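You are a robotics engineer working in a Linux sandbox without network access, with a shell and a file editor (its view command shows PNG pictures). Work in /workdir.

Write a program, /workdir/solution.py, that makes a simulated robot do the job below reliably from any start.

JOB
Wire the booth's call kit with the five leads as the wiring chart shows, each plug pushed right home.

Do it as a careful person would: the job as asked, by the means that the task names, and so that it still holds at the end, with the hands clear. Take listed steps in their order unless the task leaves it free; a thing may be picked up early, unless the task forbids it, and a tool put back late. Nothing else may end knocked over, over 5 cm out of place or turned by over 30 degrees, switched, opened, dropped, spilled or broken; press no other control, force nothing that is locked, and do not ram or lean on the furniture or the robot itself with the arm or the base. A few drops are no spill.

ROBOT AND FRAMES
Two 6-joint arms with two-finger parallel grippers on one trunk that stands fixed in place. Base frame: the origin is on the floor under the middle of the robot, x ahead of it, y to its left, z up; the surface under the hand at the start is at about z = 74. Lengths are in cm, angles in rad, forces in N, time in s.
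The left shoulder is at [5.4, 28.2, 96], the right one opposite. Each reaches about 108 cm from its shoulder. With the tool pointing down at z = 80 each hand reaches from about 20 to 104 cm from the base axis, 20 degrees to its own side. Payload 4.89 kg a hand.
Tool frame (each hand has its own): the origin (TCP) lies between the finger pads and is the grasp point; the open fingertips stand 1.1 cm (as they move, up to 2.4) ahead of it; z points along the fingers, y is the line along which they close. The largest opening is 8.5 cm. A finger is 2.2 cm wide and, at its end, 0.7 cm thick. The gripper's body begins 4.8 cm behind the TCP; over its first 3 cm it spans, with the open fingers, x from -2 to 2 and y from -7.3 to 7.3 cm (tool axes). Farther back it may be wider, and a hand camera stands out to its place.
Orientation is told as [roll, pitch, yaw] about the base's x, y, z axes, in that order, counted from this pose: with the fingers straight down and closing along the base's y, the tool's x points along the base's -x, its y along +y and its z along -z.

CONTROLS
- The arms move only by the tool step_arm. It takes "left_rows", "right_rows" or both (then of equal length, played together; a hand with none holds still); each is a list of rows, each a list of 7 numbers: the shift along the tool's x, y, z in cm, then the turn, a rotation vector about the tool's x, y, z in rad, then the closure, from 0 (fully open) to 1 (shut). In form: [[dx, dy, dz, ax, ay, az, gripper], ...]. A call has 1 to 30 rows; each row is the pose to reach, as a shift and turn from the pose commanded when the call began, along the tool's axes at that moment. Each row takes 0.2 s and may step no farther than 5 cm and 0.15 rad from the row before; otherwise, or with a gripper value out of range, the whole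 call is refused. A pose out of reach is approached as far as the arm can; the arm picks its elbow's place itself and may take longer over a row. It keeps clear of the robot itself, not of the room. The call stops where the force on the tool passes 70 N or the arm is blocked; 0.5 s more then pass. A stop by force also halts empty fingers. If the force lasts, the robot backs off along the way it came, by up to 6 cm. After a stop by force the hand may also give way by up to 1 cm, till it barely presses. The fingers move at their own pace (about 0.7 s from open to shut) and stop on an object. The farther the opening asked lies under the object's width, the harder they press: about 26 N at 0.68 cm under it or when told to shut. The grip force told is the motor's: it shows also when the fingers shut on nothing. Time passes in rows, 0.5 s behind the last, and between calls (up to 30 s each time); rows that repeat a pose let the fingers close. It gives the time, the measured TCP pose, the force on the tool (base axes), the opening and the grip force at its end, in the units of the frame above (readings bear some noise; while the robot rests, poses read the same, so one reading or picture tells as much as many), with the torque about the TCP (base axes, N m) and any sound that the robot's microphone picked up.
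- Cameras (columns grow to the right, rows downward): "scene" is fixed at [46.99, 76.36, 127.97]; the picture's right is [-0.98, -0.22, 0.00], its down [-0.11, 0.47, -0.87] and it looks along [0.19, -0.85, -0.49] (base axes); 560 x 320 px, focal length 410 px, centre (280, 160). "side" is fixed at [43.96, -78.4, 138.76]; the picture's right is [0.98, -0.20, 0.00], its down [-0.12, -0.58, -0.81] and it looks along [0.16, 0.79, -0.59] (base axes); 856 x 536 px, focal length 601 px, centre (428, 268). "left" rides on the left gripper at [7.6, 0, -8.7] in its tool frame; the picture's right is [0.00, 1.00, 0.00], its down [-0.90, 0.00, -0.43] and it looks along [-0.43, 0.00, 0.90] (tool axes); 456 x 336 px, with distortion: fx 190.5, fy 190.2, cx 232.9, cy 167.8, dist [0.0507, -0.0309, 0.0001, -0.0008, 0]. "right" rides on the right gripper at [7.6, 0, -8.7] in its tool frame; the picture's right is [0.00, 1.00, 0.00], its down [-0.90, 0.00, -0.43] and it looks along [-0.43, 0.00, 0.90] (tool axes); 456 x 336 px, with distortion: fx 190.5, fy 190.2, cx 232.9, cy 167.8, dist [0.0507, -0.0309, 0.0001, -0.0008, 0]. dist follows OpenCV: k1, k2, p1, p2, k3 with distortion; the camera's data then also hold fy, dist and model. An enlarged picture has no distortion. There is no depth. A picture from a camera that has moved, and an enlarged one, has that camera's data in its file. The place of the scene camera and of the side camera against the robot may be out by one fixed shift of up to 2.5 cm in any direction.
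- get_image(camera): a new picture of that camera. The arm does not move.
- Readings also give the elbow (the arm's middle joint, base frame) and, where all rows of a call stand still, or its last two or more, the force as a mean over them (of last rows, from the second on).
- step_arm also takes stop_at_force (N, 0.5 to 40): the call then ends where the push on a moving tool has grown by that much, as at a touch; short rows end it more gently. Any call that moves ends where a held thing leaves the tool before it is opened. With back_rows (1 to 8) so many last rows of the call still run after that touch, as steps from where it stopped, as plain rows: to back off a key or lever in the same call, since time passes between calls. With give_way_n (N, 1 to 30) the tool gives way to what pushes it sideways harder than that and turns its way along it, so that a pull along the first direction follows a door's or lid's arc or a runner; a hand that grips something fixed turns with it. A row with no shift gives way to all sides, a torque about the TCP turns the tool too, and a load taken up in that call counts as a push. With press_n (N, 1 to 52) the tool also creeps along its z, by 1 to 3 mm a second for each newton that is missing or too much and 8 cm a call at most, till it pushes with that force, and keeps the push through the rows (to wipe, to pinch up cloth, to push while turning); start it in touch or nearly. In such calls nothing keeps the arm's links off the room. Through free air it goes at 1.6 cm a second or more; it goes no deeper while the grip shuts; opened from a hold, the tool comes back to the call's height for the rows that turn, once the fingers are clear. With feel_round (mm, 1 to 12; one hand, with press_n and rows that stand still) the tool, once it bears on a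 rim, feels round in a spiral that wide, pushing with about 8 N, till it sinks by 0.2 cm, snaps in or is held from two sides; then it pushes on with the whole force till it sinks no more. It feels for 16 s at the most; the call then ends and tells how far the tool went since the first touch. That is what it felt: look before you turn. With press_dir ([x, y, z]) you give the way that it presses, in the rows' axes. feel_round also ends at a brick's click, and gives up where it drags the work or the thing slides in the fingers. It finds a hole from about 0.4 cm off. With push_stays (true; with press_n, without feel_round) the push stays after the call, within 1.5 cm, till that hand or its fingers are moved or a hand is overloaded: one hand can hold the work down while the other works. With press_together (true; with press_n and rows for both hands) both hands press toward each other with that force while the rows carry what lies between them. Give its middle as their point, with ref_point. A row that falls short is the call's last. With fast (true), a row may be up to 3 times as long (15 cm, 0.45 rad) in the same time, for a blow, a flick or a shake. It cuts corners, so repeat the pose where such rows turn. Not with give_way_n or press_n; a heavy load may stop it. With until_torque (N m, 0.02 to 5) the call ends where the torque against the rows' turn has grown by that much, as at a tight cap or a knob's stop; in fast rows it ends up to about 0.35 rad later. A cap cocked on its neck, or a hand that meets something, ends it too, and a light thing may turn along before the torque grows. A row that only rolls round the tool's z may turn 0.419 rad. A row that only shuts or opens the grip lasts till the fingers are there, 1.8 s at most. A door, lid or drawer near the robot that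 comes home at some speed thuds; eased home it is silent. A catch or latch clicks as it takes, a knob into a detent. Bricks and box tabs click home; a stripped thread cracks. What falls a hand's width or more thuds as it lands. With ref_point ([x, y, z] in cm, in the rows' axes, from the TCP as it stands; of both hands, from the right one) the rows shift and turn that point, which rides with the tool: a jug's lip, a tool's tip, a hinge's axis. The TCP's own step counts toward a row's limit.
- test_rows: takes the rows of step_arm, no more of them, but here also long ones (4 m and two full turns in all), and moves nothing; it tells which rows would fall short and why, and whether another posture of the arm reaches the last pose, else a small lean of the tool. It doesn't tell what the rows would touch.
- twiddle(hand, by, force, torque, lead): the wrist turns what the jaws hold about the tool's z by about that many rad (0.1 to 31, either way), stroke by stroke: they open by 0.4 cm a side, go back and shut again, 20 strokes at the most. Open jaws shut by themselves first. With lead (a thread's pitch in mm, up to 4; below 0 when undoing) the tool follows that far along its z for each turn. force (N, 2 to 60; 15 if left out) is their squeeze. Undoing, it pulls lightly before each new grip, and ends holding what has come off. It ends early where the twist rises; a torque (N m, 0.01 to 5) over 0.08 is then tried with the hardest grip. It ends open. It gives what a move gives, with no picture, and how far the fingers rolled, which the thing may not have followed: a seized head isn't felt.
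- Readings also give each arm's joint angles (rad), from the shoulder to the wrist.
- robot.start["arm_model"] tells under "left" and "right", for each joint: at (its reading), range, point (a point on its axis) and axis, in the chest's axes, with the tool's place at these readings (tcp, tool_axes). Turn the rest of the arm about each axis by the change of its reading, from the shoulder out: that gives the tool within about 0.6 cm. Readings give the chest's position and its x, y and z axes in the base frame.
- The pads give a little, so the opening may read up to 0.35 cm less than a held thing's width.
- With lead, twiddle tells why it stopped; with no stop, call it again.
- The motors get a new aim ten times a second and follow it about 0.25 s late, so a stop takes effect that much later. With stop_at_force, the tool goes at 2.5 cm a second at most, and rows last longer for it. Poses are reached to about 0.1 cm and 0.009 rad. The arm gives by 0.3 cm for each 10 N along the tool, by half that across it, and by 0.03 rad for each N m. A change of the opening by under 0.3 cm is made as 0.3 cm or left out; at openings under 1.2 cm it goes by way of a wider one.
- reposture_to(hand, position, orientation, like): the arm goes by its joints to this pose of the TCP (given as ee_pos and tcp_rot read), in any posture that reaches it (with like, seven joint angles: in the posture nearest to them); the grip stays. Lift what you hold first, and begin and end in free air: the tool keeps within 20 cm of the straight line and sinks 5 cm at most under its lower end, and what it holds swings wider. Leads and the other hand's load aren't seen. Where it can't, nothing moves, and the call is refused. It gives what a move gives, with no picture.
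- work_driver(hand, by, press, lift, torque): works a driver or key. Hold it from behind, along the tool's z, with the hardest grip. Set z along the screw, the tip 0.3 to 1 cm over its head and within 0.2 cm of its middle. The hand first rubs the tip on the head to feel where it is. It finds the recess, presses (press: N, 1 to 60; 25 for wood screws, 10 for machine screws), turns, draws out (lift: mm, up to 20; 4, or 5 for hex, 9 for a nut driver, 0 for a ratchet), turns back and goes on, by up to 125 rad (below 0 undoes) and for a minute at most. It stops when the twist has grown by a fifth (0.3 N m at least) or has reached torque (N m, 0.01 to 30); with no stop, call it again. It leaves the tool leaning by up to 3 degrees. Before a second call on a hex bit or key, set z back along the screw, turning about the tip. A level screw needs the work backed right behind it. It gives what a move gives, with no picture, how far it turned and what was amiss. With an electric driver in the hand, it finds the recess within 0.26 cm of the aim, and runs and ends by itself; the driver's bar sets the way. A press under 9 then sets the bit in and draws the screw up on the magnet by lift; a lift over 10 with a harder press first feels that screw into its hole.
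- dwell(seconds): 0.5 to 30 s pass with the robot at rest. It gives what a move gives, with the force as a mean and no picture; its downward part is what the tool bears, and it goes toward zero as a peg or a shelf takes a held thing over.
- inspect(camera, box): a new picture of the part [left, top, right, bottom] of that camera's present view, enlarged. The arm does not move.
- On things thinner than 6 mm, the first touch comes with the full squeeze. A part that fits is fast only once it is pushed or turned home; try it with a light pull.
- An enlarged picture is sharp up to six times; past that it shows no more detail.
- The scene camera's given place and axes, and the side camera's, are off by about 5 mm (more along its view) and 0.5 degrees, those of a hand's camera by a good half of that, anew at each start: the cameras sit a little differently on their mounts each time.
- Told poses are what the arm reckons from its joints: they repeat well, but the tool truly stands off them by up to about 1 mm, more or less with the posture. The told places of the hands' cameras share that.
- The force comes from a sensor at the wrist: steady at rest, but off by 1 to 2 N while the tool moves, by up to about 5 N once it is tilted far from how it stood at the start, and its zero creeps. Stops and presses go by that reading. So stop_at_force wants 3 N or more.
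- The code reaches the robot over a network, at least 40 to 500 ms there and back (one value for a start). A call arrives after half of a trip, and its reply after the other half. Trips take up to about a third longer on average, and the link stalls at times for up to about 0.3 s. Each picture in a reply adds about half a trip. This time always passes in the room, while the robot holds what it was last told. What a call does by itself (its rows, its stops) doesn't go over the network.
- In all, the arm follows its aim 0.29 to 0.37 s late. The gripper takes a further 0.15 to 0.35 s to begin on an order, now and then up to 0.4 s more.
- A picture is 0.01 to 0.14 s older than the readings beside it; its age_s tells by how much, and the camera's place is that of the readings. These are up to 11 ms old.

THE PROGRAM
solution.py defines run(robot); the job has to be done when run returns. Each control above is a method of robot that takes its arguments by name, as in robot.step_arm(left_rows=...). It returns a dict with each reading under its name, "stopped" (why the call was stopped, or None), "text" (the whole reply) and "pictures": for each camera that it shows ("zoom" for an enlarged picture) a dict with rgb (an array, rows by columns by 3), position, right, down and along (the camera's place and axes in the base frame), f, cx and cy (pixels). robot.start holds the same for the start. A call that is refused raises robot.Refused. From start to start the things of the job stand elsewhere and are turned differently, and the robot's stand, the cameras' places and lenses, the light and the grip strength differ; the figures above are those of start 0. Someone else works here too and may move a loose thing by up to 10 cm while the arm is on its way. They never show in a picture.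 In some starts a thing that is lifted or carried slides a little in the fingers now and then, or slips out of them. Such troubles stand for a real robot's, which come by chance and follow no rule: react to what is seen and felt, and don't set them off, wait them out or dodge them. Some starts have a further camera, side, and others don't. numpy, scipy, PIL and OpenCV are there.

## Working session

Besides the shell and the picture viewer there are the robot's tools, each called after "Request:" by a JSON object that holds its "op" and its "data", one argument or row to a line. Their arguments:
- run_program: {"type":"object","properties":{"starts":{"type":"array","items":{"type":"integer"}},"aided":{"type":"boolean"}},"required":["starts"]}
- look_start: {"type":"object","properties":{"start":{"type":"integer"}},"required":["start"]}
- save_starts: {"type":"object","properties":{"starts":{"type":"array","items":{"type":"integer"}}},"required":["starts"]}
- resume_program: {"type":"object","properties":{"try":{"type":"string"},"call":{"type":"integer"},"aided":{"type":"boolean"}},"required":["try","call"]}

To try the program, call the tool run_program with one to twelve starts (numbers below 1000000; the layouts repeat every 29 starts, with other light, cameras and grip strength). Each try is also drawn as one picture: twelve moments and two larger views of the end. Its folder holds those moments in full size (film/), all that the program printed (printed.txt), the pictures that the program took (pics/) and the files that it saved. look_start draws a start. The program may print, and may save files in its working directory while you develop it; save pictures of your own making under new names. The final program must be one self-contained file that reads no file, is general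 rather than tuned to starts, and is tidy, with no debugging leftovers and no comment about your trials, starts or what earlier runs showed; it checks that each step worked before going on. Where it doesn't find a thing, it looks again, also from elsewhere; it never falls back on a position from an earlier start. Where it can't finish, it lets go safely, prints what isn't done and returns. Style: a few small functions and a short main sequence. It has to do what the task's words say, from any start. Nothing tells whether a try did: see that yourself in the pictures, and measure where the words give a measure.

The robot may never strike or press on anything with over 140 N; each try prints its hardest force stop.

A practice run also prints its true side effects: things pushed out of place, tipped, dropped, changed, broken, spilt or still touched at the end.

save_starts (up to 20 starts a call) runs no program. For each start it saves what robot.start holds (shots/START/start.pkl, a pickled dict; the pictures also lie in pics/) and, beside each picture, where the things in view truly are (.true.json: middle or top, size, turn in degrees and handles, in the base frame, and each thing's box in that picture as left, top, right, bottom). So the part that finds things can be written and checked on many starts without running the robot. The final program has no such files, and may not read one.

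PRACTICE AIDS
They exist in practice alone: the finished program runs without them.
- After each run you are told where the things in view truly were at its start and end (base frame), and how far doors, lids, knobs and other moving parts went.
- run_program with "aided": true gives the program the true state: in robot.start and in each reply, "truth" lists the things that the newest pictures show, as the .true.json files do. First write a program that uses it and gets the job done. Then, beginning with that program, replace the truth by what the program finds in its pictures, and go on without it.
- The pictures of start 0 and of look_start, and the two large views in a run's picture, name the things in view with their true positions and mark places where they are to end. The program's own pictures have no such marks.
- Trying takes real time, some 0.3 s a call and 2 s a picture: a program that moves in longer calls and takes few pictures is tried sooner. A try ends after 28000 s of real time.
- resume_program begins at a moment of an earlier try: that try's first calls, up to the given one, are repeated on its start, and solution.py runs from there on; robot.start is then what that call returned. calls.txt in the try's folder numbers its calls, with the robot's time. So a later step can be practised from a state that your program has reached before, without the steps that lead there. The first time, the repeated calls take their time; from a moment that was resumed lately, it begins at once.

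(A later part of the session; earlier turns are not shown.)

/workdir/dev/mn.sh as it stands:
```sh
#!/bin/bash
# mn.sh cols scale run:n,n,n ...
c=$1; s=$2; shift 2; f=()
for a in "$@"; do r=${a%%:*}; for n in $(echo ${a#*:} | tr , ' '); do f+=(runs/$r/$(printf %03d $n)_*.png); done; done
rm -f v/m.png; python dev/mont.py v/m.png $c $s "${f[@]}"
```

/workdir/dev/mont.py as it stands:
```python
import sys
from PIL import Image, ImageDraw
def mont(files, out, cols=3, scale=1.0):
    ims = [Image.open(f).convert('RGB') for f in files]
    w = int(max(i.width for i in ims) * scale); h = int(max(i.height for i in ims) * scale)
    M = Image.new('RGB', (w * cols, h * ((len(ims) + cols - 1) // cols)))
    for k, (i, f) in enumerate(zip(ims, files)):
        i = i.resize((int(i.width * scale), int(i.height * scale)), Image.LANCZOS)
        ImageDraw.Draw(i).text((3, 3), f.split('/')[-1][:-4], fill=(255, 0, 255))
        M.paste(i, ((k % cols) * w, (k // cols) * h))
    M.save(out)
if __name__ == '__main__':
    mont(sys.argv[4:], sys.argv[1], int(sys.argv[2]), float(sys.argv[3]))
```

View /workdir/v/m.png

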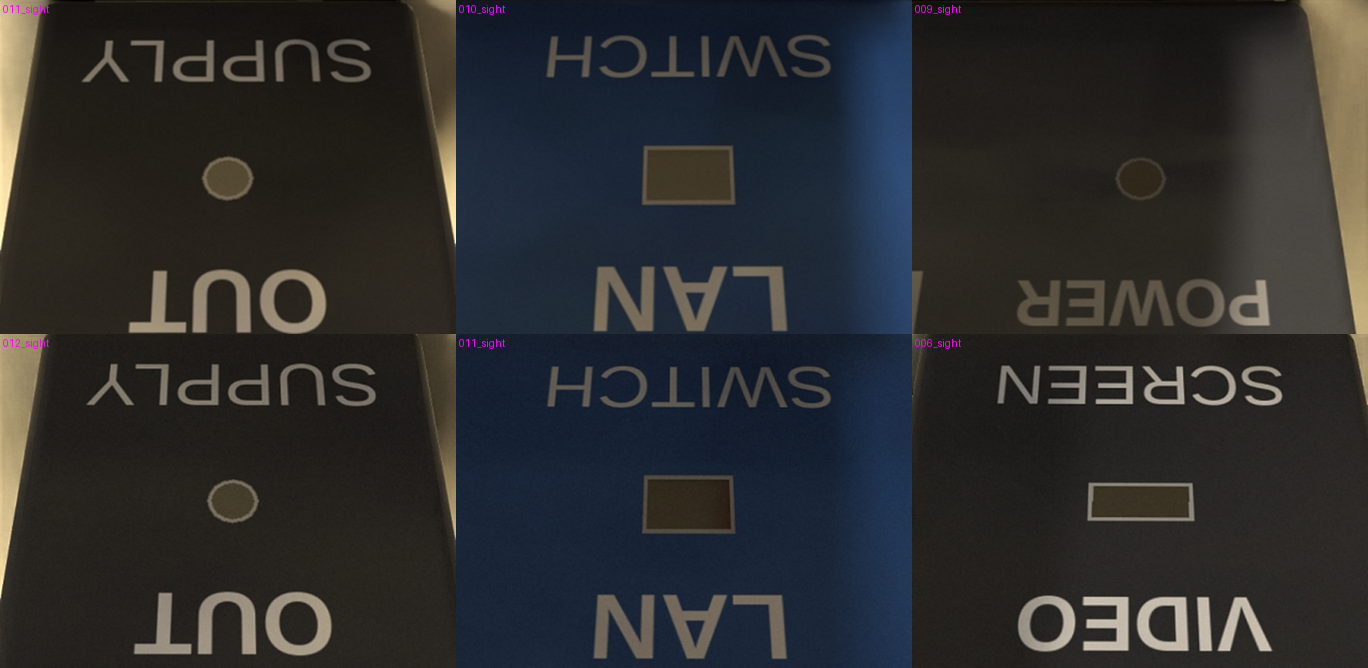

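```bash
cd /workdir && cat > dev/t42.py <<'E'
import sys, re, numpy as np
from collections import Counter, defaultdict
st = defaultdict(list)
for d in sys.argv[1:]:
    seq = []; col = None
    for l in open(d + '/trace.txt'):
        m = re.search(r'> (connect|push_again) \w+ (\w+)\(', l)
        if m: col = m[2]
        m = re.search(r'\[(\d+) .*push_home [lr] \[([-\d.]+), ([-\d.]+), ([-\d.]+)\] \[([-\d.]+), ([-\d.]+), ([-\d.]+)\] F \[([-\d.]+), ([-\d.]+), ([-\d.]+)\](.*)', l)
        if m: seq.append((int(m[1]), float(m[2]), float(m[6]), float(m[8]), 'snap' in m[11], 'STOP' in m[11])); continue
        m = re.search(r'push_home (left|right) \[ *([-\d.]+) .*-> (True|False)', l)
        if m:
            home = float(m[2])
            k = next((i for i, s in enumerate(seq) if s[4]), None)
            pre = seq[k - 1] if k else None
            st[col].append((d[5:], seq[0][0], m[3], len(seq), None if pre is None else (round(pre[1] - home, 2), pre[3]), [(round(s[1] - home, 2), s[3], s[2]) for s in seq]))
            seq = []
for c, v in st.items():
    ok = [x for x in v if x[4]]
    f = np.array([x[4] for x in ok])
    print(c, len(v), 'ok', len(ok), 'pre-snap force pct', np.percentile(-f[:, 1], [5, 50, 90, 99]), 'x', np.percentile(f[:, 0], [1, 10, 50, 90]))
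    for x in v:
        if x[3] > 7: print('    ', x[0], x[1], x[2], x[5])
E
python dev/t42.py runs/021_* runs/018_* runs/015_* runs/014_* runs/013_* | cut -c1-330
```

```text
blue 122 ok 117 pre-snap force pct [12.18  14.    15.68  22.612] x [-0.5684 -0.464  -0.34   -0.23  ]
     021_start236 103 True [(-1.24, 0.2, -0.199), (-1.01, -4.9, -0.199), (-0.77, -3.0, -0.199), (-0.68, -6.4, -0.197), (-0.57, -10.9, -0.194), (-0.48, -14.9, -0.19), (-0.11, -8.8, -0.195), (-0.11, 0.0, -0.202)]
     021_start245 269 True [(-1.09, -0.6, -0.202), (-0.91, -3.7, -0.196), (-0.64, -2.9, -0.194), (-0.53, -6.9, -0.192), (-0.43, -10.9, -0.188), (-0.38, -12.6, -0.185), (-0.01, -7.8, -0.188), (-0.02, -0.7, -0.195)]
     021_start246 285 True [(-0.84, -0.1, -0.199), (-0.63, -4.4, -0.195), (-0.43, -3.2, -0.199), (-0.39, -8.0, -0.195), (-0.36, -13.9, -0.19), (-0.28, -19.4, -0.187), (-0.19, -13.1, -0.241), (0.14, -8.2, -0.246), (0.16, -0.5, -0.252)]
     021_start258 75 True [(-1.02, -0.8, -0.199), (-0.85, -5.3, -0.196), (-0.6, -3.9, -0.196), (-0.5, -6.6, -0.194), (-0.4, -10.9, -0.19), (-0.3, -15.0, -0.187), (0.05, -9.6, -0.19), (0.07, -0.9, -0.197)]
     021_start258 156 True [(-1.04, -0.5, -0.201), (-0.89, -4.4, -0.196), (-0.57, -3.5, -0.196), (-0.49, -7.3, -0.194), (-0.4, -9.4, -0.192), (-0.33, -13.7, -0.188), (0.04, -9.0, -0.192), (0.04, 0.1, -0.199)]
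     018_start110 73 True [(-1.1, -0.3, -0.202), (-0.89, -3.9, -0.197), (-0.6, -2.8, -0.199), (-0.5, -7.2, -0.196), (-0.43, -9.9, -0.192), (-0.35, -14.5, -0.188), (0.07, -9.1, -0.194), (0.06, -1.1, -0.199)]
     018_start113 153 True [(-1.05, 0.0, -0.203), (-0.85, -3.6, -0.196), (-0.6, -2.9, -0.196), (-0.47, -7.0, -0.192), (-0.38, -10.3, -0.19), (-0.32, -13.1, -0.187), (0.1, -7.6, -0.194), (0.09, -0.8, -0.197)]
     018_start208 208 True [(-1.13, -0.6, -0.201), (-0.91, -5.2, -0.192), (-0.66, -4.1, -0.193), (-0.58, -7.1, -0.192), (-0.49, -10.5, -0.188), (-0.44, -13.4, -0.187), (-0.04, -7.8, -0.194), (-0.04, -0.9, -0.199)]
     018_start211 276 False [(-1.28, -0.7, -0.201), (-1.08, -4.3, -0.197), (-0.87, -3.5, -0.199), (-0.82, -10.3, -0.194), (-0.79, -16.4, -0.188), (-0.76, -18.3, -0.187), (-0.64, -23.0, -0.183), (-0.67, -1.0, -0.199)]
     018_start213 209 True [(-0.82, -1.7, -0.199), (-0.81, -12.0, -0.194), (-0.8, -15.6, -0.19), (-0.39, -10.8, -0.195), (-0.32, -14.5, -0.192), (-0.19, -18.7, -0.19), (0.21, -10.3, -0.195), (0.2, -0.7, -0.202)]
     018_start230 327 True [(-0.83, 0.1, -0.202), (-0.54, -4.6, -0.195), (-0.35, -3.9, -0.195), (-0.3, -11.0, -0.19), (-0.25, -13.4, -0.188), (-0.17, -16.7, -0.185), (-0.12, -21.1, -0.183), (0.21, -8.0, -0.243), (0.21, -0.3, -0.248)]
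     015_start92 228 True [(-0.98, -0.1, -0.206), (-0.78, -4.4, -0.194), (-0.51, -4.6, -0.194), (-0.4, -8.1, -0.192), (-0.35, -10.7, -0.192), (-0.23, -15.3, -0.189), (0.18, -9.8, -0.192), (0.17, -2.3, -0.196)]
     014_start25 326 True [(-1.09, -0.4, -0.201), (-0.85, -5.2, -0.197), (-0.61, -3.2, -0.199), (-0.51, -6.7, -0.194), (-0.4, -11.7, -0.194), (-0.34, -15.6, -0.19), (0.02, -9.0, -0.195), (0.05, -0.6, -0.199)]
     014_start27 300 True [(-1.05, -0.1, -0.197), (-0.92, -5.0, -0.201), (-0.63, -2.7, -0.201), (-0.51, -7.1, -0.196), (-0.47, -10.4, -0.194), (-0.37, -13.8, -0.19), (0.05, -9.4, -0.192), (0.04, 0.2, -0.199)]
     014_start90 241 True [(-0.53, -0.9, -0.195), (-0.52, -10.6, -0.192), (-0.42, -16.5, -0.19), (-0.36, -19.4, -0.187), (-0.39, -17.7, -0.234), (-0.38, -23.7, -0.232), (0.16, -11.9, -0.148), (0.14, -0.6, -0.155)]
     014_start90 340 True [(-1.08, -0.4, -0.202), (-0.94, -4.7, -0.197), (-0.67, -3.2, -0.197), (-0.6, -7.4, -0.195), (-0.47, -10.7, -0.192), (-0.39, -14.8, -0.189), (-0.09, -10.7, -0.192), (-0.03, 3.5, -0.202)]
     013_start20 232 True [(-1.26, 1.5, -0.197), (-1.02, -3.0, -0.201), (-0.81, -1.7, -0.202), (-0.76, -4.8, -0.199), (-0.64, -8.2, -0.197), (-0.56, -12.1, -0.194), (-0.15, -7.4, -0.197), (-0.13, 0.8, -0.203)]
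     013_start22 131 True [(-0.98, 0.2, -0.201), (-0.81, -3.8, -0.193), (-0.56, -2.5, -0.195), (-0.45, -6.1, -0.192), (-0.36, -9.4, -0.192), (-0.25, -14.4, -0.187), (0.14, -8.2, -0.192), (0.13, -0.2, -0.197)]
     013_start24 337 True [(-0.95, 0.5, -0.203), (-0.75, -4.4, -0.197), (-0.47, -2.7, -0.199), (-0.41, -6.0, -0.195), (-0.32, -9.3, -0.195), (-0.21, -14.3, -0.19), (0.18, -8.3, -0.195), (0.18, 0.0, -0.199)]
     013_start27 374 True [(-0.99, -0.3, -0.201), (-0.84, -4.8, -0.197), (-0.76, -8.1, -0.195), (-0.57, -9.2, -0.195), (-0.55, -15.3, -0.19), (-0.48, -19.0, -0.186), (-0.39, -14.8, -0.239), (-0.05, -7.8, -0.242), (-0.05, 0.2, -0.248)]
red 118 ok 118 pre-snap force pct [11.27  14.3   15.4   15.883] x [-0.6483 -0.55   -0.39   -0.3   ]
yellow 119 ok 118 pre-snap force pct [12.37  13.7   15.06  21.937] x [-0.5883 -0.52   -0.42   -0.29  ]
     021_start236 212 True [(-1.26, 0.5, -0.197), (-1.06, -3.6, -0.201), (-0.81, -2.1, -0.202), (-0.71, -4.5, -0.201), (-0.6, -7.8, -0.199), (-0.49, -12.1, -0.195), (-0.18, -8.2, -0.199), (-0.14, 3.5, -0.208)]
     021_start246 103 True [(-0.63, -1.9, -0.197), (-0.59, -12.4, -0.188), (-0.53, -14.6, -0.185), (-0.41, -19.8, -0.182), (-0.36, -22.7, -0.18), (-0.41, -22.8, -0.218), (0.02, 2.8, -0.192), (-0.06, 3.0, -0.188)]
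     018_start105 101 True [(-1.35, 0.4, -0.199), (-1.1, -3.8, -0.195), (-1.01, -5.9, -0.195), (-0.78, -3.5, -0.197), (-0.64, -8.7, -0.194), (-0.54, -11.9, -0.19), (-0.23, -7.5, -0.192), (-0.21, -0.5, -0.199)]
     015_start110 440 True [(-0.8, 0.3, -0.199), (-0.77, -8.1, -0.189), (-0.54, -7.8, -0.19), (-0.53, -14.7, -0.185), (-0.51, -20.4, -0.18), (-0.39, -13.4, -0.237), (-0.32, -16.8, -0.236), (0.05, -11.4, -0.239), (0.03, 0.3, -0.246)]
     015_start124 224 True [(-1.19, -0.6, -0.199), (-1.17, -10.1, -0.194), (-1.16, -16.8, -0.188), (-0.57, -4.9, -0.199), (-0.48, -8.0, -0.196), (-0.37, -11.7, -0.192), (-0.29, -14.4, -0.19), (0.08, -8.7, -0.196), (0.07, -0.7, -0.201)]
     014_start95 238 True [(-1.19, -0.7, -0.192), (-0.99, -5.7, -0.199), (-0.7, -3.9, -0.202), (-0.58, -6.7, -0.199), (-0.46, -10.6, -0.195), (-0.37, -13.5, -0.194), (0.01, -8.8, -0.197), (0.02, -1.9, -0.202)]
black 132 ok 126 pre-snap force pct [11.825 14.7   16.2   24.425] x [-0.5575 -0.39   -0.22   -0.07  ]
     015_start113 275 True [(-0.28, 0.2, -0.199), (-0.08, -6.0, -0.195), (0.02, -11.5, -0.192), (0.06, -16.6, -0.189), (0.1, -20.6, -0.183), (0.11, -18.6, -0.234), (0.34, -17.8, -0.141), (0.36, -25.0, -0.133), (0.39, -11.0, -0.29), (0.38, -0.1, -0.299)]
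     015_start121 212 False [(-0.39, -5.9, -0.202), (-0.31, -15.4, -0.188), (-0.3, -19.8, -0.187), (-0.35, -18.5, -0.232), (-0.3, -23.8, -0.227), (-0.03, -21.2, -0.131), (-0.23, -19.7, -0.283), (0.24, -16.8, -0.086), (0.29, -22.0, -0.08), (0.24, 0.8, -0.099)]
     015_start121 224 False [(-0.35, -6.1, -0.192), (-0.34, -15.4, -0.187), (-0.31, -20.8, -0.18), (-0.4, -19.9, -0.231), (-0.17, -19.2, -0.133), (-0.45, -20.7, -0.279), (-0.04, -18.3, -0.086), (-0.08, -0.8, -0.103)]
     015_start121 234 False [(-0.29, -4.3, -0.196), (-0.28, -12.8, -0.192), (-0.26, -19.6, -0.187), (-0.36, -19.5, -0.232), (-0.15, -16.9, -0.133), (-0.14, -23.6, -0.129), (-0.45, -24.9, -0.279), (-0.02, -24.9, -0.08), (-0.08, 0.3, -0.101)]
     015_start121 245 True [(-0.29, -3.3, -0.195), (-0.05, -6.7, -0.194), (-0.01, -11.4, -0.192), (0.05, -15.2, -0.19), (0.09, -19.1, -0.187), (0.1, -18.1, -0.239), (0.31, -19.8, -0.136), (0.26, -8.7, -0.295), (0.41, -9.0, -0.295), (0.4, 1.9, -0.304)]
     013_start24 78 False [(-0.46, -0.9, -0.196), (-0.46, -10.6, -0.196), (-0.45, -17.9, -0.194), (-0.44, -25.6, -0.189), (-0.3, -15.2, -0.232), (-0.29, -22.0, -0.229), (-0.08, -21.4, -0.134), (-0.39, -21.9, -0.28), (0.18, -15.9, -0.089), (0.26, -20.7, -0.085), (0.23, 0.0, -0.101)]
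     013_start24 91 False [(-0.46, -0.8, -0.199), (-0.46, -10.6, -0.199), (-0.45, -18.0, -0.194), (-0.43, -26.0, -0.187), (-0.53, -24.7, -0.234), (-0.36, -26.8, -0.136), (-0.61, -23.3, -0.284), (-0.64, -0.2, -0.304)]
     013_start24 101 True [(-0.32, -4.1, -0.199), (-0.2, -12.4, -0.19), (-0.18, -17.8, -0.187), (-0.17, -25.3, -0.183), (-0.27, -24.7, -0.23), (0.07, -20.2, -0.133), (-0.16, -17.4, -0.285), (-0.15, -22.6, -0.281), (0.68, -10.8, -0.089), (0.66, -0.3, -0.096)]
     013_start24 480 True [(-0.24, -0.3, -0.201), (-0.02, -5.4, -0.195), (0.03, -12.6, -0.187), (0.03, -16.2, -0.185), (0.05, -22.8, -0.18), (-0.05, -24.9, -0.227), (0.19, -23.6, -0.128), (0.01, -17.8, -0.286), (0.03, -25.0, -0.281), (0.95, -9.8, -0.094), (0.93, -1.7, -0.101)]
green 336 ok 124 pre-snap force pct [ 8.9   14.6   16.    20.048] x [-0.5577 -0.457  -0.33   -0.19  ]
     021_start240 313 True [(-1.17, -0.1, -0.204), (-0.98, -4.1, -0.201), (-0.89, -8.4, -0.197), (-0.74, -9.6, -0.192), (-0.64, -14.8, -0.188), (-0.6, -18.2, -0.185), (-0.25, -13.8, -0.188), (-0.27, 1.6, -0.199)]
     018_start113 374 True [(-0.76, -0.3, -0.209), (-0.55, -4.1, -0.204), (-0.49, -8.9, -0.196), (-0.47, -13.6, -0.192), (-0.45, -19.2, -0.187), (-0.53, -19.3, -0.23), (-0.22, -19.0, -0.134), (-0.51, -15.2, -0.284), (-0.49, -21.1, -0.279), (0.39, -9.2, -0.098), (0.37, 0.7, -0.103)]
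     015_start105 448 False [(-0.73, -1.8, -0.213), (-0.56, -4.9, -0.195), (-0.53, -12.4, -0.187), (-0.44, -15.3, -0.188), (-0.43, -20.6, -0.183), (-0.52, -21.6, -0.225), (-0.28, -18.5, -0.129), (-0.26, -26.9, -0.122), (-0.58, -25.4, -0.276), (-0.62, -1.6, -0.297)]
     015_start105 481 False [(-0.48, -1.9, -0.192), (-0.47, -12.9, -0.195), (-0.45, -17.2, -0.192), (-0.43, -21.0, -0.188), (-0.5, -19.6, -0.234), (-0.49, -25.3, -0.232), (-0.22, -27.2, -0.135), (-0.52, -25.2, -0.281), (-0.04, -25.2, -0.085), (-0.16, -3.2, -0.106)]
     015_start105 550 False [(-0.69, -1.0, -0.211), (-0.52, -5.9, -0.197), (-0.48, -11.9, -0.192), (-0.47, -17.6, -0.187), (-0.39, -21.4, -0.183), (-0.51, -22.3, -0.227), (-0.28, -21.3, -0.133), (-0.63, -21.3, -0.278), (-0.68, -1.3, -0.297)]
     015_start105 647 False [(-0.67, -0.6, -0.206), (-0.53, -6.1, -0.203), (-0.51, -13.0, -0.196), (-0.49, -17.1, -0.192), (-0.45, -21.2, -0.189), (-0.51, -21.7, -0.232), (-0.31, -22.3, -0.136), (-0.63, -19.8, -0.285), (-0.68, -0.1, -0.304)]
     015_start105 679 False [(-0.5, -1.6, -0.199), (-0.46, -12.8, -0.19), (-0.45, -16.9, -0.187), (-0.44, -21.5, -0.181), (-0.5, -21.0, -0.23), (-0.28, -20.6, -0.134), (-0.63, -20.9, -0.281), (-0.68, -1.1, -0.297)]
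     015_start105 746 False [(-0.49, -2.5, -0.208), (-0.44, -8.7, -0.193), (-0.37, -15.5, -0.187), (-0.35, -22.5, -0.18), (-0.49, -20.5, -0.227), (-0.22, -19.0, -0.129), (-0.2, -28.4, -0.124), (-0.56, -23.2, -0.277), (-0.63, -3.5, -0.297)]
     015_start105 778 False [(-0.46, -1.2, -0.199), (-0.44, -10.4, -0.197), (-0.41, -16.1, -0.192), (-0.35, -23.3, -0.187), (-0.5, -19.3, -0.235), (-0.21, -17.9, -0.135), (-0.19, -24.9, -0.127), (-0.54, -25.8, -0.279), (-0.01, -23.7, -0.084), (-0.11, -3.0, -0.103)]
     015_start105 919 False [(-0.52, -0.6, -0.198), (-0.45, -9.4, -0.197), (-0.43, -14.6, -0.192), (-0.33, -19.7, -0.192), (-0.48, -17.2, -0.239), (-0.47, -24.5, -0.236), (-0.18, -20.3, -0.138), (-0.51, -23.2, -0.286), (-0.04, -24.5, -0.088), (-0.15, -2.5, -0.105)]
     015_start105 954 False [(-0.44, -1.6, -0.202), (-0.4, -12.1, -0.195), (-0.39, -18.2, -0.19), (-0.35, -22.7, -0.187), (-0.45, -21.9, -0.235), (-0.19, -22.3, -0.129), (-0.53, -19.0, -0.284), (-0.05, -22.7, -0.087), (-0.12, -3.0, -0.105)]
     015_start105 1150 False [(-0.55, -2.1, -0.206), (-0.44, -9.9, -0.199), (-0.4, -17.1, -0.192), (-0.36, -21.7, -0.188), (-0.51, -18.6, -0.241), (-0.5, -25.8, -0.237), (-0.21, -24.6, -0.134), (-0.56, -25.4, -0.283), (-0.62, -2.3, -0.304)]
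     015_start105 1182 False [(-0.47, -2.0, -0.206), (-0.43, -11.2, -0.194), (-0.41, -17.1, -0.189), (-0.39, -22.0, -0.183), (-0.48, -22.1, -0.235), (-0.21, -19.6, -0.131), (-0.55, -19.4, -0.281), (-0.05, -21.1, -0.08), (-0.15, -3.3, -0.096)]
     015_start105 1277 True [(-0.88, -0.2, -0.201), (-0.71, -4.3, -0.197), (-0.6, -8.4, -0.196), (-0.49, -10.0, -0.194), (-0.39, -16.1, -0.188), (-0.34, -20.6, -0.185), (-0.08, -7.6, -0.237), (-0.09, -0.5, -0.244)]
     015_start109 458 False [(-0.75, -1.7, -0.208), (-0.56, -6.4, -0.196), (-0.53, -12.4, -0.187), (-0.51, -17.9, -0.183), (-0.42, -24.4, -0.176), (-0.54, -21.6, -0.225), (-0.31, -21.1, -0.129), (-0.67, -22.9, -0.277), (-0.74, -1.3, -0.297)]
     015_start109 556 False [(-0.56, -2.5, -0.208), (-0.51, -10.7, -0.193), (-0.51, -16.8, -0.187), (-0.43, -22.0, -0.182), (-0.54, -20.1, -0.23), (-0.33, -21.1, -0.134), (-0.65, -21.5, -0.283), (-0.69, -1.2, -0.299)]
     015_start109 867 False [(-0.6, -2.3, -0.206), (-0.51, -11.4, -0.194), (-0.47, -16.3, -0.188), (-0.42, -28.1, -0.181), (-0.54, -18.0, -0.23), (-0.53, -27.1, -0.227), (-0.28, -29.7, -0.129), (-0.63, -27.9, -0.279), (-0.71, -4.5, -0.3)]
     015_start109 1179 False [(-0.56, -2.2, -0.206), (-0.53, -10.4, -0.192), (-0.51, -16.9, -0.184), (-0.42, -20.7, -0.183), (-0.53, -21.9, -0.229), (-0.27, -20.2, -0.133), (-0.66, -23.1, -0.283), (-0.76, -1.5, -0.3)]
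     015_start109 1210 False [(-0.57, -3.1, -0.204), (-0.54, -11.4, -0.197), (-0.48, -17.0, -0.19), (-0.44, -24.4, -0.183), (-0.54, -20.1, -0.231), (-0.28, -21.0, -0.131), (-0.66, -22.3, -0.285), (-0.71, -1.6, -0.302)]
     015_start109 1465 False [(-0.56, -1.7, -0.208), (-0.51, -10.7, -0.199), (-0.47, -14.9, -0.195), (-0.41, -21.0, -0.188), (-0.51, -16.6, -0.232), (-0.49, -21.3, -0.227), (-0.27, -24.3, -0.136), (-0.63, -23.9, -0.283), (-0.7, -2.3, -0.305)]
     015_start109 1497 False [(-0.53, -2.4, -0.202), (-0.5, -11.0, -0.195), (-0.47, -17.0, -0.19), (-0.45, -23.3, -0.185), (-0.49, -19.7, -0.23), (-0.48, -27.9, -0.227), (-0.23, -26.3, -0.126), (-0.59, -26.4, -0.277), (-0.68, -2.9, -0.297)]
     015_start109 1565 False [(-0.59, -1.8, -0.21), (-0.53, -9.7, -0.196), (-0.5, -16.9, -0.189), (-0.44, -19.8, -0.185), (-0.55, -18.7, -0.231), (-0.54, -26.2, -0.227), (-0.31, -27.7, -0.127), (-0.64, -26.2, -0.276), (-0.76, -2.4, -0.298)]
     015_start109 1850 False [(-0.56, -3.7, -0.209), (-0.48, -11.7, -0.192), (-0.43, -16.4, -0.187), (-0.4, -21.9, -0.18), (-0.53, -18.4, -0.23), (-0.52, -27.6, -0.227), (-0.28, -27.4, -0.127), (-0.63, -28.1, -0.279), (-0.7, -2.6, -0.3)]
     015_start109 1881 False [(-0.56, -2.3, -0.204), (-0.53, -10.3, -0.197), (-0.51, -15.5, -0.192), (-0.45, -23.7, -0.183), (-0.53, -20.7, -0.235), (-0.29, -21.0, -0.138), (-0.63, -21.6, -0.283), (-0.67, -4.0, -0.298)]
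     015_start109 2159 False [(-0.63, -1.9, -0.192), (-0.63, -11.4, -0.194), (-0.61, -16.3, -0.188), (-0.41, -19.0, -0.192), (-0.4, -26.1, -0.186), (-0.55, -25.6, -0.239), (-0.3, -25.2, -0.141), (-0.65, -25.9, -0.292), (-0.7, -2.4, -0.313)]
     015_start109 2191 False [(-0.71, -0.9, -0.209), (-0.53, -7.0, -0.195), (-0.5, -10.5, -0.189), (-0.48, -17.1, -0.183), (-0.43, -21.0, -0.176), (-0.5, -23.5, -0.225), (-0.28, -21.7, -0.129), (-0.61, -22.3, -0.274), (-0.69, -1.4, -0.293)]
     015_start109 2259 False [(-0.63, -0.6, -0.199), (-0.59, -10.3, -0.195), (-0.53, -15.4, -0.19), (-0.37, -20.4, -0.19), (-0.54, -19.9, -0.241), (-0.29, -19.4, -0.143), (-0.27, -22.3, -0.14), (-0.59, -24.6, -0.284), (-0.64, -4.8, -0.302)]
     015_start109 2291 False [(-0.66, -1.2, -0.206), (-0.51, -6.9, -0.195), (-0.49, -10.3, -0.194), (-0.46, -16.3, -0.188), (-0.44, -23.3, -0.18), (-0.5, -19.7, -0.229), (-0.49, -23.9, -0.223), (-0.24, -30.7, -0.126), (-0.6, -27.7, -0.276), (-0.66, -1.4, -0.3)]
     015_start109 2360 False [(-0.58, -3.4, -0.204), (-0.49, -12.2, -0.197), (-0.44, -16.4, -0.194), (-0.45, -21.3, -0.188), (-0.52, -22.8, -0.236), (-0.29, -19.7, -0.138), (-0.28, -25.2, -0.132), (-0.62, -28.6, -0.283), (-0.69, -5.6, -0.304)]
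     015_start109 2392 False [(-0.68, -1.2, -0.208), (-0.48, -5.4, -0.192), (-0.46, -10.9, -0.187), (-0.43, -17.1, -0.181), (-0.38, -21.6, -0.178), (-0.51, -20.6, -0.229), (-0.26, -19.2, -0.131), (-0.24, -25.7, -0.126), (-0.61, -26.6, -0.269), (-0.76, -4.2, -0.295)]
     015_start109 2554 False [(-0.56, -2.6, -0.204), (-0.5, -10.7, -0.199), (-0.48, -16.6, -0.192), (-0.43, -19.7, -0.189), (-0.41, -28.0, -0.181), (-0.5, -26.9, -0.227), (-0.28, -26.4, -0.134), (-0.62, -26.2, -0.281), (-0.69, -1.7, -0.304)]
     015_start109 2586 False [(-0.52, -2.4, -0.199), (-0.48, -10.5, -0.194), (-0.47, -16.8, -0.187), (-0.37, -24.0, -0.182), (-0.52, -20.0, -0.229), (-0.27, -23.6, -0.131), (-0.62, -21.8, -0.282), (-0.67, -1.2, -0.3)]
```

```bash
cd /workdir && grep -v "push_home\|insert\|midline\|truth\|plug_in_socket" runs/021_start246/trace.txt | cut -c1-210 | sed -n 20,110p
```

```text
[121 178s] close_look right green(59.28,-14.47,-7;0.95)  -> [green(59.19,-14.54,-7;0.98) #39]
[121 178s] hindrance #39 G(58.9,-14.5,-7,l0.2,w1.7) green(59.19,-14.54,-7;0.98) right  -> 0.000
[121 178s] > connect right green(59.19,-14.54,-7;0.98) SPEAKER: USB green(54.52,-28.02,-7;0.98)
[126 187s] take right G(58.9,-14.5,-7,l0.2,w1.7) 73.986 -> True
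[137 211s] connect -> True
[146 223s] overview -> [red(52.96,30.43,26;0.95) red(57.06,21.70,25;0.91) blue(56.94,1.82,55;0.94) blue(52.60,12.04,47;0.92) black(61.25,-1.07,6;0.87) black(61.49,-10.60,1;0.86) green(60.06,-4.62,3;0.93)]
[146 223s] choose -> [black(61.49,-10.60,1;0.86) SCREEN: VIDEO False]
[148 228s] close_look right black(61.49,-10.60,1;0.86)  -> [black(61.40,-10.63,-0;0.91) #44]
[148 228s] hindrance #44 G(61.1,-10.6,-0,l0.2,w2.1) black(61.40,-10.63,-0;0.91) right  -> 0.000
[148 228s] > connect right black(61.40,-10.63,-0;0.91) SCREEN: VIDEO black(54.52,-17.51,-0;0.91)
[153 237s] take right G(61.1,-10.6,-0,l0.2,w2.1) 73.986 -> True
[163 257s] connect -> True
[172 269s] overview -> [red(52.95,30.43,26;0.94) red(57.06,21.71,25;0.90) blue(51.96,10.42,62;0.93) blue(56.92,0.82,67;0.93) black(61.36,-1.03,9;0.89) green(61.04,-4.11,31;0.95)]
[172 269s] choose -> [green(61.04,-4.11,31;0.95) HUB: USB False]
[175 274s] close_look right green(61.04,-4.11,31;0.95)  -> [green(60.89,-4.21,29;0.99) #49]
[175 274s] hindrance #49 G(60.6,-4.4,29,l0.2,w1.7) green(60.89,-4.21,29;0.99) right  -> 0.034
[175 274s] > move_clear right green(60.89,-4.21,29;0.99) #49 green(49.52,-6.65,29;0.99)  0
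[180 284s] take right G(59.8,-4.8,29,l0.0,w1.7) 73.986 -> True
[182 290s] > lay_down right G(48.5,-7.2,29,l0.0,w1.7)
[184 297s]       lay_down r [48.48, -7.27, 76.81] [-0.002, 0.001, 0.499] F [0.3, -0.8, 0.1] w 1.73 35.5 STOP
[184 297s] lay_down -> None
[184 297s] move_clear -> None
[192 309s] overview -> [red(52.98,30.41,26;0.94) red(57.09,21.70,25;0.91) blue(48.32,-1.17,69;0.95) blue(48.58,3.55,44;0.95) black(61.00,-0.94,18;0.88) green(49.82,-6.36,42;0.92)]
[192 309s] choose -> [red(57.09,21.70,25;0.91) HUB: POWER False]
[194 313s] close_look left red(57.09,21.70,25;0.91)  -> [red(57.06,21.61,25;0.96) #52]
[194 313s] hindrance #52 G(56.8,21.5,25,l0.2,w1.2) red(57.06,21.61,25;0.96) left  -> 0.000
[194 313s] > connect left red(57.06,21.61,25;0.96) HUB: POWER red(54.52,7.49,25;0.96)
[199 323s] take left G(56.8,21.5,25,l0.2,w1.2) 74.011 -> True
[210 347s] connect -> True
[219 359s] overview -> [red(53.21,30.22,49;0.93) blue(48.28,-1.16,69;0.95) blue(48.54,3.57,44;0.95) black(60.93,-0.90,18;0.88) green(49.81,-6.35,42;0.92)]
[219 359s] choose -> [red(53.21,30.22,49;0.93) SUPPLY: OUT False]
[221 362s] close_look left red(53.21,30.22,49;0.93)  -> [red(53.16,30.08,49;0.96) #57]
[221 362s] hindrance #57 G(53.0,29.9,49,l0.2,w1.2) red(53.16,30.08,49;0.96) left  -> 0.000
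[221 362s] > connect left red(53.16,30.08,49;0.96) SUPPLY: OUT red(54.52,26.19,49;0.96)
[226 372s] take left G(53.0,29.9,49,l0.2,w1.2) 74.011 -> True
[236 392s] connect -> True
[245 403s] overview -> [blue(48.30,-1.16,69;0.95) blue(48.55,3.58,44;0.95) black(60.97,-0.91,18;0.88) green(49.82,-6.34,42;0.92)]
[245 403s] choose -> [black(60.97,-0.91,18;0.88) HUB: SCREEN False]
[248 409s] close_look right black(60.97,-0.91,18;0.88)  -> [black(61.36,-1.24,18;0.90) #62]
[248 409s] hindrance #62 G(61.1,-1.3,18,l0.2,w2.1) black(61.36,-1.24,18;0.90) right  -> 0.000
[248 409s] > connect right black(61.36,-1.24,18;0.90) HUB: SCREEN black(54.52,0.30,18;0.90)
[253 418s] take right G(61.1,-1.3,18,l0.2,w2.1) 73.986 -> True
[263 436s] connect -> True
[272 446s] overview -> [blue(49.56,-0.28,80;0.95) blue(48.57,3.58,43;0.94) green(51.84,-5.52,49;0.94)]
[272 446s] choose -> [blue(49.56,-0.28,80;0.95) HUB: LAN False]
[274 450s] close_look left blue(49.56,-0.28,80;0.95)  -> [blue(49.69,-0.16,80;0.99) #67]
[274 450s] hindrance #67 G(49.6,-0.5,80,l0.2,w1.5) blue(49.69,-0.16,80;0.99) left  -> 0.000
[274 450s] > connect left blue(49.69,-0.16,80;0.99) HUB: LAN blue(54.52,3.90,52;0.99)
[279 461s] take left G(49.6,-0.5,80,l0.2,w1.5) 74.011 -> True
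[293 486s] connect -> True
[302 496s] overview -> [blue(48.54,7.09,55;0.93) green(53.37,-3.26,62;0.90)]
[302 496s] choose -> [blue(48.54,7.09,55;0.93) SWITCH: LAN False]
[304 499s] close_look left blue(48.54,7.09,55;0.93)  -> [blue(48.65,7.12,56;0.98) #72]
[304 499s] hindrance #72 G(48.5,6.9,56,l0.2,w1.5) blue(48.65,7.12,56;0.98) left  -> 0.000
[304 499s] > connect left blue(48.65,7.12,56;0.98) SWITCH: LAN blue(54.52,19.16,52;0.98)
[309 510s] take left G(48.5,6.9,56,l0.2,w1.5) 74.011 -> True
[318 532s] connect -> True
[327 542s] overview -> [green(53.19,0.42,42;0.87)]
[327 542s] choose -> [green(53.19,0.42,42;0.87) HUB: USB False]
[330 547s] close_look right green(53.19,0.42,42;0.87)  -> [green(53.53,0.23,39;0.90) #77]
[330 547s] hindrance #77 G(53.3,0.0,39,l0.2,w1.7) green(53.53,0.23,39;0.90) right  -> 0.313
[330 547s] > move_clear right green(53.53,0.23,39;0.90) #77 green(53.52,-5.64,39;0.90)  1
[334 556s]       take r [46.9, -8.9, 76.45] [0.002, -0.004, 1.192] F [0.0, -0.4, -0.2] w 1.27 0.1 STOP
[335 558s] take right G(46.9,-8.9,69,l0.0,w0.4) 73.986 -> True
[336 561s]       move_clear r [45.8, -11.96, 76.92] [-0.002, -0.012, 1.192] F [1.8, 1.8, 0.0] w 0.24 36.1 STOP
[336 561s] move_clear -> None
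[343 570s] overview -> [green(52.68,-1.48,54;0.89)]
[343 570s] choose -> [green(52.68,-1.48,54;0.89) HUB: USB False]
[346 575s] close_look right green(52.68,-1.48,54;0.89)  -> [green(53.12,-1.51,52;0.94) #80]
[346 575s] hindrance #80 G(52.9,-1.7,52,l0.2,w1.7) green(53.12,-1.51,52;0.94) right  -> 0.547
[346 575s] > move_clear right green(53.12,-1.51,52;0.94) #80 green(52.52,-7.89,52;0.94)  2
[350 584s]       take r [50.37, -5.15, 76.45] [-0.003, 0.005, 0.951] F [-0.4, -0.8, 0.8] w 1.37 0.0 STOP
[351 585s] take right G(50.4,-5.1,55,l0.0,w0.4) 73.986 -> True
[352 587s]       move_clear r [49.62, -6.23, 76.79] [-0.005, 0.002, 0.951] F [2.3, 3.0, 0.6] w 0.24 35.9 STOP
[352 587s] move_clear -> None
[360 599s] overview -> [green(52.63,-1.44,55;0.87)]
[360 599s] choose -> [green(52.63,-1.44,55;0.87) HUB: USB False]
[363 603s] close_look right green(52.63,-1.44,55;0.87)  -> [green(53.12,-1.50,53;0.95) #83]
[363 603s] hindrance #83 G(52.9,-1.7,53,l0.2,w1.7) green(53.12,-1.50,53;0.95) right  -> 0.584
[363 603s] > move_clear right green(53.12,-1.50,53;0.95) #83 green(54.52,-5.90,52;0.95)  3
[368 614s] take right G(46.5,-12.1,62,l0.0,w0.4) 73.986 -> True
[369 616s]       move_clear r [45.79, -13.69, 76.68] [0.0, -0.012, 1.085] F [2.4, 2.7, -0.3] w 0.24 35.4 STOP
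[369 616s] move_clear -> None
[376 625s] overview -> [green(53.26,-1.51,49;0.86)]
[376 625s] choose -> [green(53.26,-1.51,49;0.86) HUB: USB False]
[379 629s] close_look right green(53.26,-1.51,49;0.86)  -> [green(53.71,-1.68,47;0.91) #86]
[379 629s] hindrance #86 G(53.5,-1.9,47,l0.2,w1.7) green(53.71,-1.68,47;0.91) right  -> 0.521
[379 629s] > move_clear right green(53.71,-1.68,47;0.91) #86 green(54.52,-6.89,47;0.91)  4
[383 638s]       take r [50.79, -5.12, 76.44] [-0.002, 0.004, 0.909] F [-0.1, -0.6, 0.8] w 1.25 0.0 STOP
[384 639s] take right G(50.8,-5.1,52,l0.0,w0.4) 73.986 -> True
[385 641s]       move_clear r [49.85, -6.31, 76.81] [-0.004, 0.002, 0.907] F [2.6, 1.7, 0.5] w 0.24 35.8 STOP
```

```bash
cd /workdir && grep -v "push_home\|insert\|midline\|truth\|plug_in_socket\|choose\|overview" runs/021_start246/trace.txt | cut -c1-170 | sed -n 105,175p; dev/mn.sh 3 1 021_start246:76,77,80,86,107,110
```

```text
[446 741s] close_look right green(53.09,-1.66,52;0.85)  -> [green(53.50,-1.82,49;0.93) #98]
[446 741s] hindrance #98 G(53.3,-2.1,49,l0.2,w1.7) green(53.50,-1.82,49;0.93) right  -> 0.527
[446 741s] > move_clear right green(53.50,-1.82,49;0.93) #98 green(54.52,-7.10,49;0.93)  8
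[450 749s]       take r [49.05, -7.83, 76.8] [0.0, 0.004, 1.026] F [-0.1, -0.9, 1.1] w 1.32 0.1 STOP
[451 751s] take right G(49.0,-7.8,59,l0.0,w0.4) 73.986 -> True
[452 753s]       move_clear r [48.18, -9.33, 77.14] [-0.002, -0.008, 1.025] F [3.1, 2.4, 0.6] w 0.24 35.7 STOP
[452 753s] move_clear -> None
[462 767s] close_look right green(53.14,-1.87,51;0.85)  -> [green(53.58,-1.94,50;0.93) #101]
[462 767s] hindrance #101 G(53.4,-2.2,50,l0.2,w1.7) green(53.58,-1.94,50;0.93) right  -> 0.546
[462 767s] > move_clear right green(53.58,-1.94,50;0.93) #101 green(54.52,-7.24,50;0.93)  9
[466 776s]       take r [46.54, -12.25, 76.45] [-0.002, 0.004, 1.032] F [-0.4, -1.0, 1.0] w 1.25 0.0 STOP
[467 777s] take right G(46.5,-12.2,59,l0.0,w0.4) 73.986 -> True
[468 779s]       move_clear r [45.76, -13.58, 76.72] [-0.004, -0.007, 1.03] F [1.5, 1.6, 0.3] w 0.24 35.5 STOP
[468 779s] move_clear -> None
[478 793s] close_look right green(53.15,-1.91,50;0.85)  -> [green(53.64,-1.98,49;0.93) #104]
[478 793s] hindrance #104 G(53.4,-2.2,49,l0.2,w1.7) green(53.64,-1.98,49;0.93) right  -> 0.535
[478 793s] > move_clear right green(53.64,-1.98,49;0.93) #104 green(54.52,-7.25,49;0.93)  10
[482 801s]       take r [47.57, -10.52, 76.83] [0.004, 0.0, 1.021] F [-0.5, -1.0, 0.8] w 1.25 0.5 STOP
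[483 803s] take right G(47.5,-10.5,58,l0.0,w0.4) 73.986 -> True
[484 805s]       move_clear r [46.76, -11.92, 77.14] [0.002, -0.005, 1.019] F [2.2, 1.9, 0.0] w 0.31 36.1 STOP
[484 805s] move_clear -> None
[494 820s] close_look right green(53.84,-2.13,49;0.91)  -> [green(53.72,-2.36,49;0.93) #107]
[494 820s] hindrance #107 G(53.5,-2.6,49,l0.2,w1.7) green(53.72,-2.36,49;0.93) right  -> 0.497
[494 820s] > move_clear right green(53.72,-2.36,49;0.93) #107 green(54.52,-7.63,49;0.93)  11
[499 831s] take right G(49.7,-7.5,54,l0.0,w0.4) 73.986 -> True
[500 833s]       move_clear r [48.83, -8.59, 76.7] [-0.002, -0.007, 0.939] F [1.7, 1.9, 0.8] w 0.24 36.1 STOP
[500 833s] move_clear -> None
[510 848s] close_look right green(53.67,-2.30,50;0.93)  -> [green(53.53,-2.69,50;0.93) #110]
[510 848s] hindrance #110 G(53.3,-2.9,50,l0.2,w1.7) green(53.53,-2.69,50;0.93) right  -> 0.550
[510 848s] > move_clear right green(53.53,-2.69,50;0.93) #110 green(54.52,-8.00,50;0.93)  12
[514 858s]       take r [49.63, -7.83, 76.45] [0.0, 0.002, 0.956] F [0.3, -1.2, 0.3] w 1.37 0.0 STOP
[515 860s] take right G(49.6,-7.9,55,l0.0,w0.4) 73.986 -> True
[516 862s]       move_clear r [48.86, -8.89, 76.78] [-0.002, -0.005, 0.956] F [2.1, 1.4, 0.2] w 0.24 35.9 STOP
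[516 862s] move_clear -> None
[526 875s] close_look right green(53.71,-2.54,50;0.94)  -> [green(53.64,-2.87,49;0.94) #113]
[526 875s] hindrance #113 G(53.4,-3.1,49,l0.2,w1.7) green(53.64,-2.87,49;0.94) right  -> 0.517
[526 875s] > move_clear right green(53.64,-2.87,49;0.94) #113 green(54.52,-8.13,49;0.94)  13
[531 886s] take right G(50.7,-6.3,51,l0.0,w0.4) 73.986 -> True
[532 890s]       move_clear r [46.1, -12.15, 77.85] [0.0, 0.004, 0.892] F [0.1, -1.1, -0.7] w 0.24 36.0  heard: pop
[533 892s] > lay_down right G(51.6,-11.6,51,l0.0,w0.4)
[535 899s] lay_down -> None
[535 899s] move_clear -> None
[567 936s] close_look left blue(59.23,11.93,12;0.91)  -> [blue(59.20,11.96,11;0.98) #126]
[567 936s] hindrance #126 G(58.9,11.9,11,l0.2,w1.5) blue(59.20,11.96,11;0.98) left  -> 0.000
[567 936s] > connect left blue(59.20,11.96,11;0.98) SWITCH: LAN blue(54.52,19.16,11;0.98)
[572 945s] take left G(58.9,11.9,11,l0.2,w1.5) 74.011 -> True
[609 1005s] connect -> True
[621 1020s] close_look right green(54.60,-8.00,52;0.96)  -> [green(54.52,-8.15,52;0.98) #131]
[621 1020s] hindrance #131 G(54.3,-8.4,52,l0.2,w1.7) green(54.52,-8.15,52;0.98) right  -> 0.000
[621 1020s] > connect right green(54.52,-8.15,52;0.98) HUB: USB green(51.52,-6.32,52;0.98)
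[626 1030s] take right G(54.3,-8.4,52,l0.2,w1.7) 73.986 -> True
[638 1050s] connect -> True
[667 1085s] real time 1340
```

View /workdir/v/m.png

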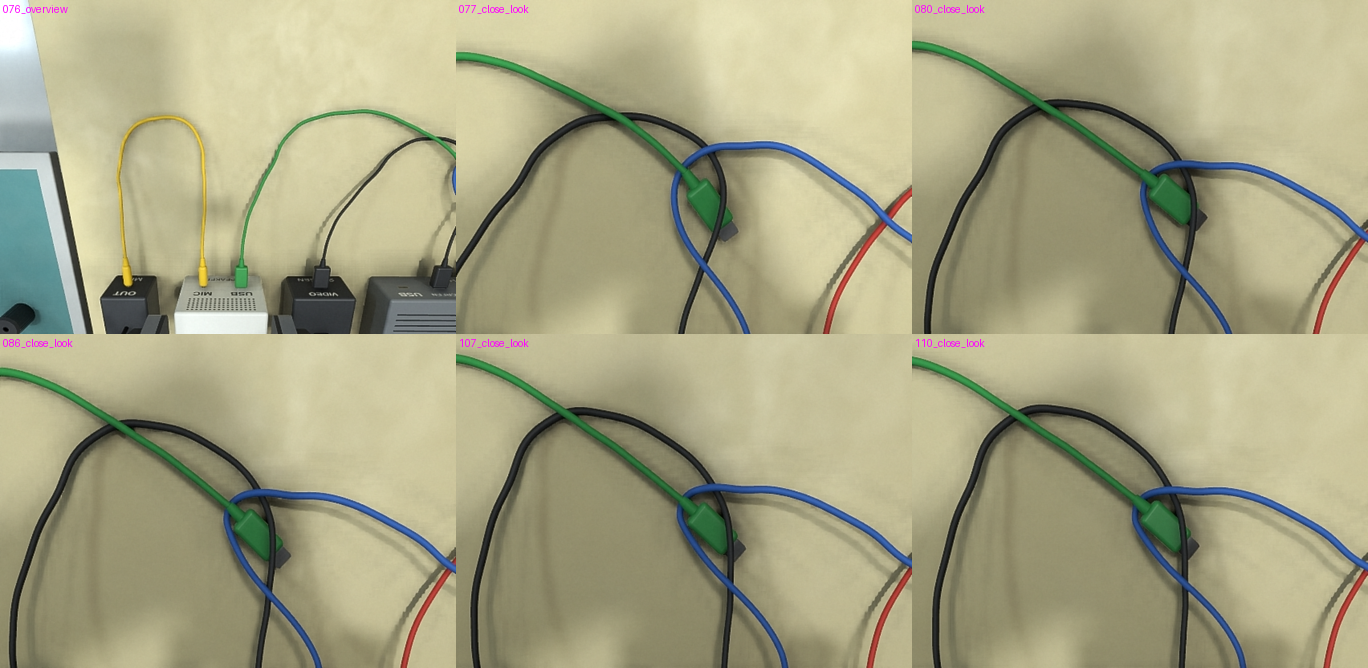

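```bash
cd /workdir && grep  "survey\|choose\|overview\|> move_clear\|pop\|hindrance" runs/021_start237/trace.txt | cut -c1-290 | head -48; dev/mn.sh 2 1.3 021_start237:$(ls runs/021_start237 | grep overview | head -2 | cut -c1-3 | sed 's/^0*//' | paste -sd,)
```

```text
[27 26s] survey left [0.14 0.04 0.02] [ 0.07 -0.34 -0.03] face 66.30 table 74.01 [24.07 24.08 24.12 24.13 24.13 24.12]
[56 55s] survey right [0.08 0.42 0.17] [-0.12 -0.2  -0.07] face 66.50 table 73.94 [23.99 24.   23.99 23.99 23.98 24.   23.99]
[62 62s] overview -> [red(53.52,32.07,14;0.91) red(55.63,22.70,13;0.87) blue(52.17,8.95,-6;0.95) blue(51.35,-0.61,-8;0.88) black(64.02,2.34,17;0.87) black(66.90,-6.67,17;0.73) green(59.93,-14.80,2;0.92) green(60.06,-24.38,1;0.91) yellow(45.26,-28.75,4;0.90) yellow(44.41,-19.17,5;0.90)]
[62 62s] choose -> [red(55.63,22.70,13;0.87) HUB: POWER False]
[64 67s] hindrance #28 G(55.3,22.6,13,l0.2,w1.2) red(55.64,22.69,13;0.96) left  -> 0.001
[89 107s] overview -> [red(53.79,31.84,40;0.91) blue(52.19,8.92,-6;0.96) blue(51.35,-0.63,-7;0.89) black(64.02,2.33,17;0.88) black(66.92,-6.74,17;0.71) green(59.95,-14.80,2;0.93) green(60.06,-24.40,1;0.92) yellow(44.42,-19.17,5;0.91) yellow(45.24,-28.77,4;0.90)]
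[89 107s] choose -> [red(53.79,31.84,40;0.91) SUPPLY: OUT False]
[91 112s] hindrance #33 G(53.6,31.6,39,l0.2,w1.2) red(53.80,31.78,39;0.95) left  -> 0.000
[116 153s] overview -> [blue(52.15,8.95,-6;0.96) blue(51.32,-0.58,-7;0.88) black(63.96,2.35,17;0.88) black(66.86,-6.67,17;0.72) green(60.06,-24.42,1;0.93) green(59.94,-14.81,2;0.93) yellow(44.35,-19.21,5;0.91) yellow(45.22,-28.77,4;0.91)]
[116 153s] choose -> [black(63.96,2.35,17;0.88) HUB: SCREEN False]
[118 158s] hindrance #38 G(63.8,2.2,18,l0.2,w2.1) black(64.06,2.28,18;0.93) left  -> 0.000
[142 194s] overview -> [blue(52.16,8.98,-6;0.96) blue(51.31,-0.54,-7;0.91) green(59.93,-14.81,2;0.93) green(60.06,-24.43,0;0.92) black(67.14,-7.24,16;0.73) yellow(44.35,-19.22,5;0.91) yellow(45.22,-28.77,4;0.91)]
[142 194s] choose -> [blue(52.16,8.98,-6;0.96) SWITCH: LAN False]
[144 199s] hindrance #43 G(52.0,9.0,-5,l0.2,w1.5) blue(52.25,8.95,-5;0.98) left  -> 0.000
[168 240s] overview -> [blue(51.84,-0.12,-57;0.94) green(59.95,-14.80,2;0.93) green(60.06,-24.40,1;0.92) black(67.15,-7.19,16;0.73) yellow(44.41,-19.18,5;0.92) yellow(45.26,-28.77,4;0.90)]
[168 240s] choose -> [blue(51.84,-0.12,-57;0.94) HUB: LAN False]
[171 246s] hindrance #48 G(51.7,0.2,-56,l0.2,w1.5) blue(51.88,-0.09,-56;0.96) left  -> 0.002
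[195 285s] overview -> [green(59.98,-14.80,2;0.92) green(60.07,-24.39,1;0.91) black(66.74,-6.10,-19;0.72) yellow(44.45,-19.17,5;0.92) yellow(45.25,-28.76,4;0.90)]
[195 285s] choose -> [green(60.07,-24.39,1;0.91) SPEAKER: USB False]
[197 289s] hindrance #53 G(59.7,-24.4,1,l0.2,w1.7) green(60.05,-24.43,1;0.98) right  -> 0.000
[222 325s] overview -> [green(59.96,-14.74,-2;0.92) black(66.76,-6.13,-20;0.72) yellow(45.98,-20.19,5;0.91) yellow(45.25,-28.75,4;0.90)]
[222 325s] choose -> [yellow(45.98,-20.19,5;0.91) SPEAKER: MIC False]
[224 329s] hindrance #58 G(45.7,-20.2,5,l0.2,w1.1) yellow(46.02,-20.14,5;0.95) right  -> 0.001
[248 369s] overview -> [green(59.99,-14.73,-2;0.93) black(66.74,-6.22,-20;0.71) yellow(50.82,-36.82,-37;0.91)]
[248 369s] choose -> [yellow(50.82,-36.82,-37;0.91) MIC: OUT False]
[250 373s] hindrance #63 G(50.6,-36.7,-36,l0.2,w1.1) yellow(50.85,-36.83,-36;0.95) right  -> 0.001
[274 413s] overview -> [green(59.97,-14.74,-2;0.91) black(66.82,-6.05,-17;0.74)]
[274 413s] choose -> [green(59.97,-14.74,-2;0.91) HUB: USB False]
[277 417s] hindrance #68 G(59.6,-14.7,-3,l0.2,w1.7) green(59.94,-14.72,-3;0.98) right  -> 0.000
[304 460s] overview -> [black(66.88,-6.28,-21;0.72)]
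[304 460s] choose -> [black(66.88,-6.28,-21;0.72) SCREEN: VIDEO False]
[306 463s] hindrance #73 G(66.9,-6.4,-17,l0.2,w2.1) black(67.19,-6.50,-17;0.74) right  -> 3.817
[306 463s] > move_clear right black(67.19,-6.50,-17;0.74) #73 black(54.30,-9.51,-17;0.74)  0
[315 481s]       let_go r [50.72, -2.06, 93.87] [-0.002, -0.004, -0.264] F [0.0, 0.8, -0.2] w 4.0 0.0  heard: pop
[343 508s] overview -> [green(58.24,1.12,51;0.94) black(58.91,-4.72,-19;0.87)]
[343 508s] choose -> [black(58.91,-4.72,-19;0.87) SCREEN: VIDEO False]
[345 511s] hindrance #86 G(58.5,-4.6,-21,l0.2,w2.1) black(58.81,-4.67,-21;0.93) right  -> 0.050
[345 511s] > move_clear right black(58.81,-4.67,-21;0.93) #86 black(54.30,-9.51,-21;0.93)  1
[361 541s] overview -> [green(51.38,0.54,51;0.96) black(54.49,-9.69,-28;0.88)]
[361 541s] choose -> [green(51.38,0.54,51;0.96) HUB: USB False]
[364 546s] hindrance #89 G(51.2,0.3,50,l0.2,w1.7) green(51.38,0.51,50;0.98) right  -> 0.000
[390 584s] overview -> [black(54.53,-9.74,-40;0.87)]
[390 584s] choose -> [black(54.53,-9.74,-40;0.87) SCREEN: VIDEO False]
[392 587s] hindrance #94 G(54.3,-9.5,-40,l0.2,w2.1) black(54.54,-9.68,-40;0.95) right  -> 0.000
```

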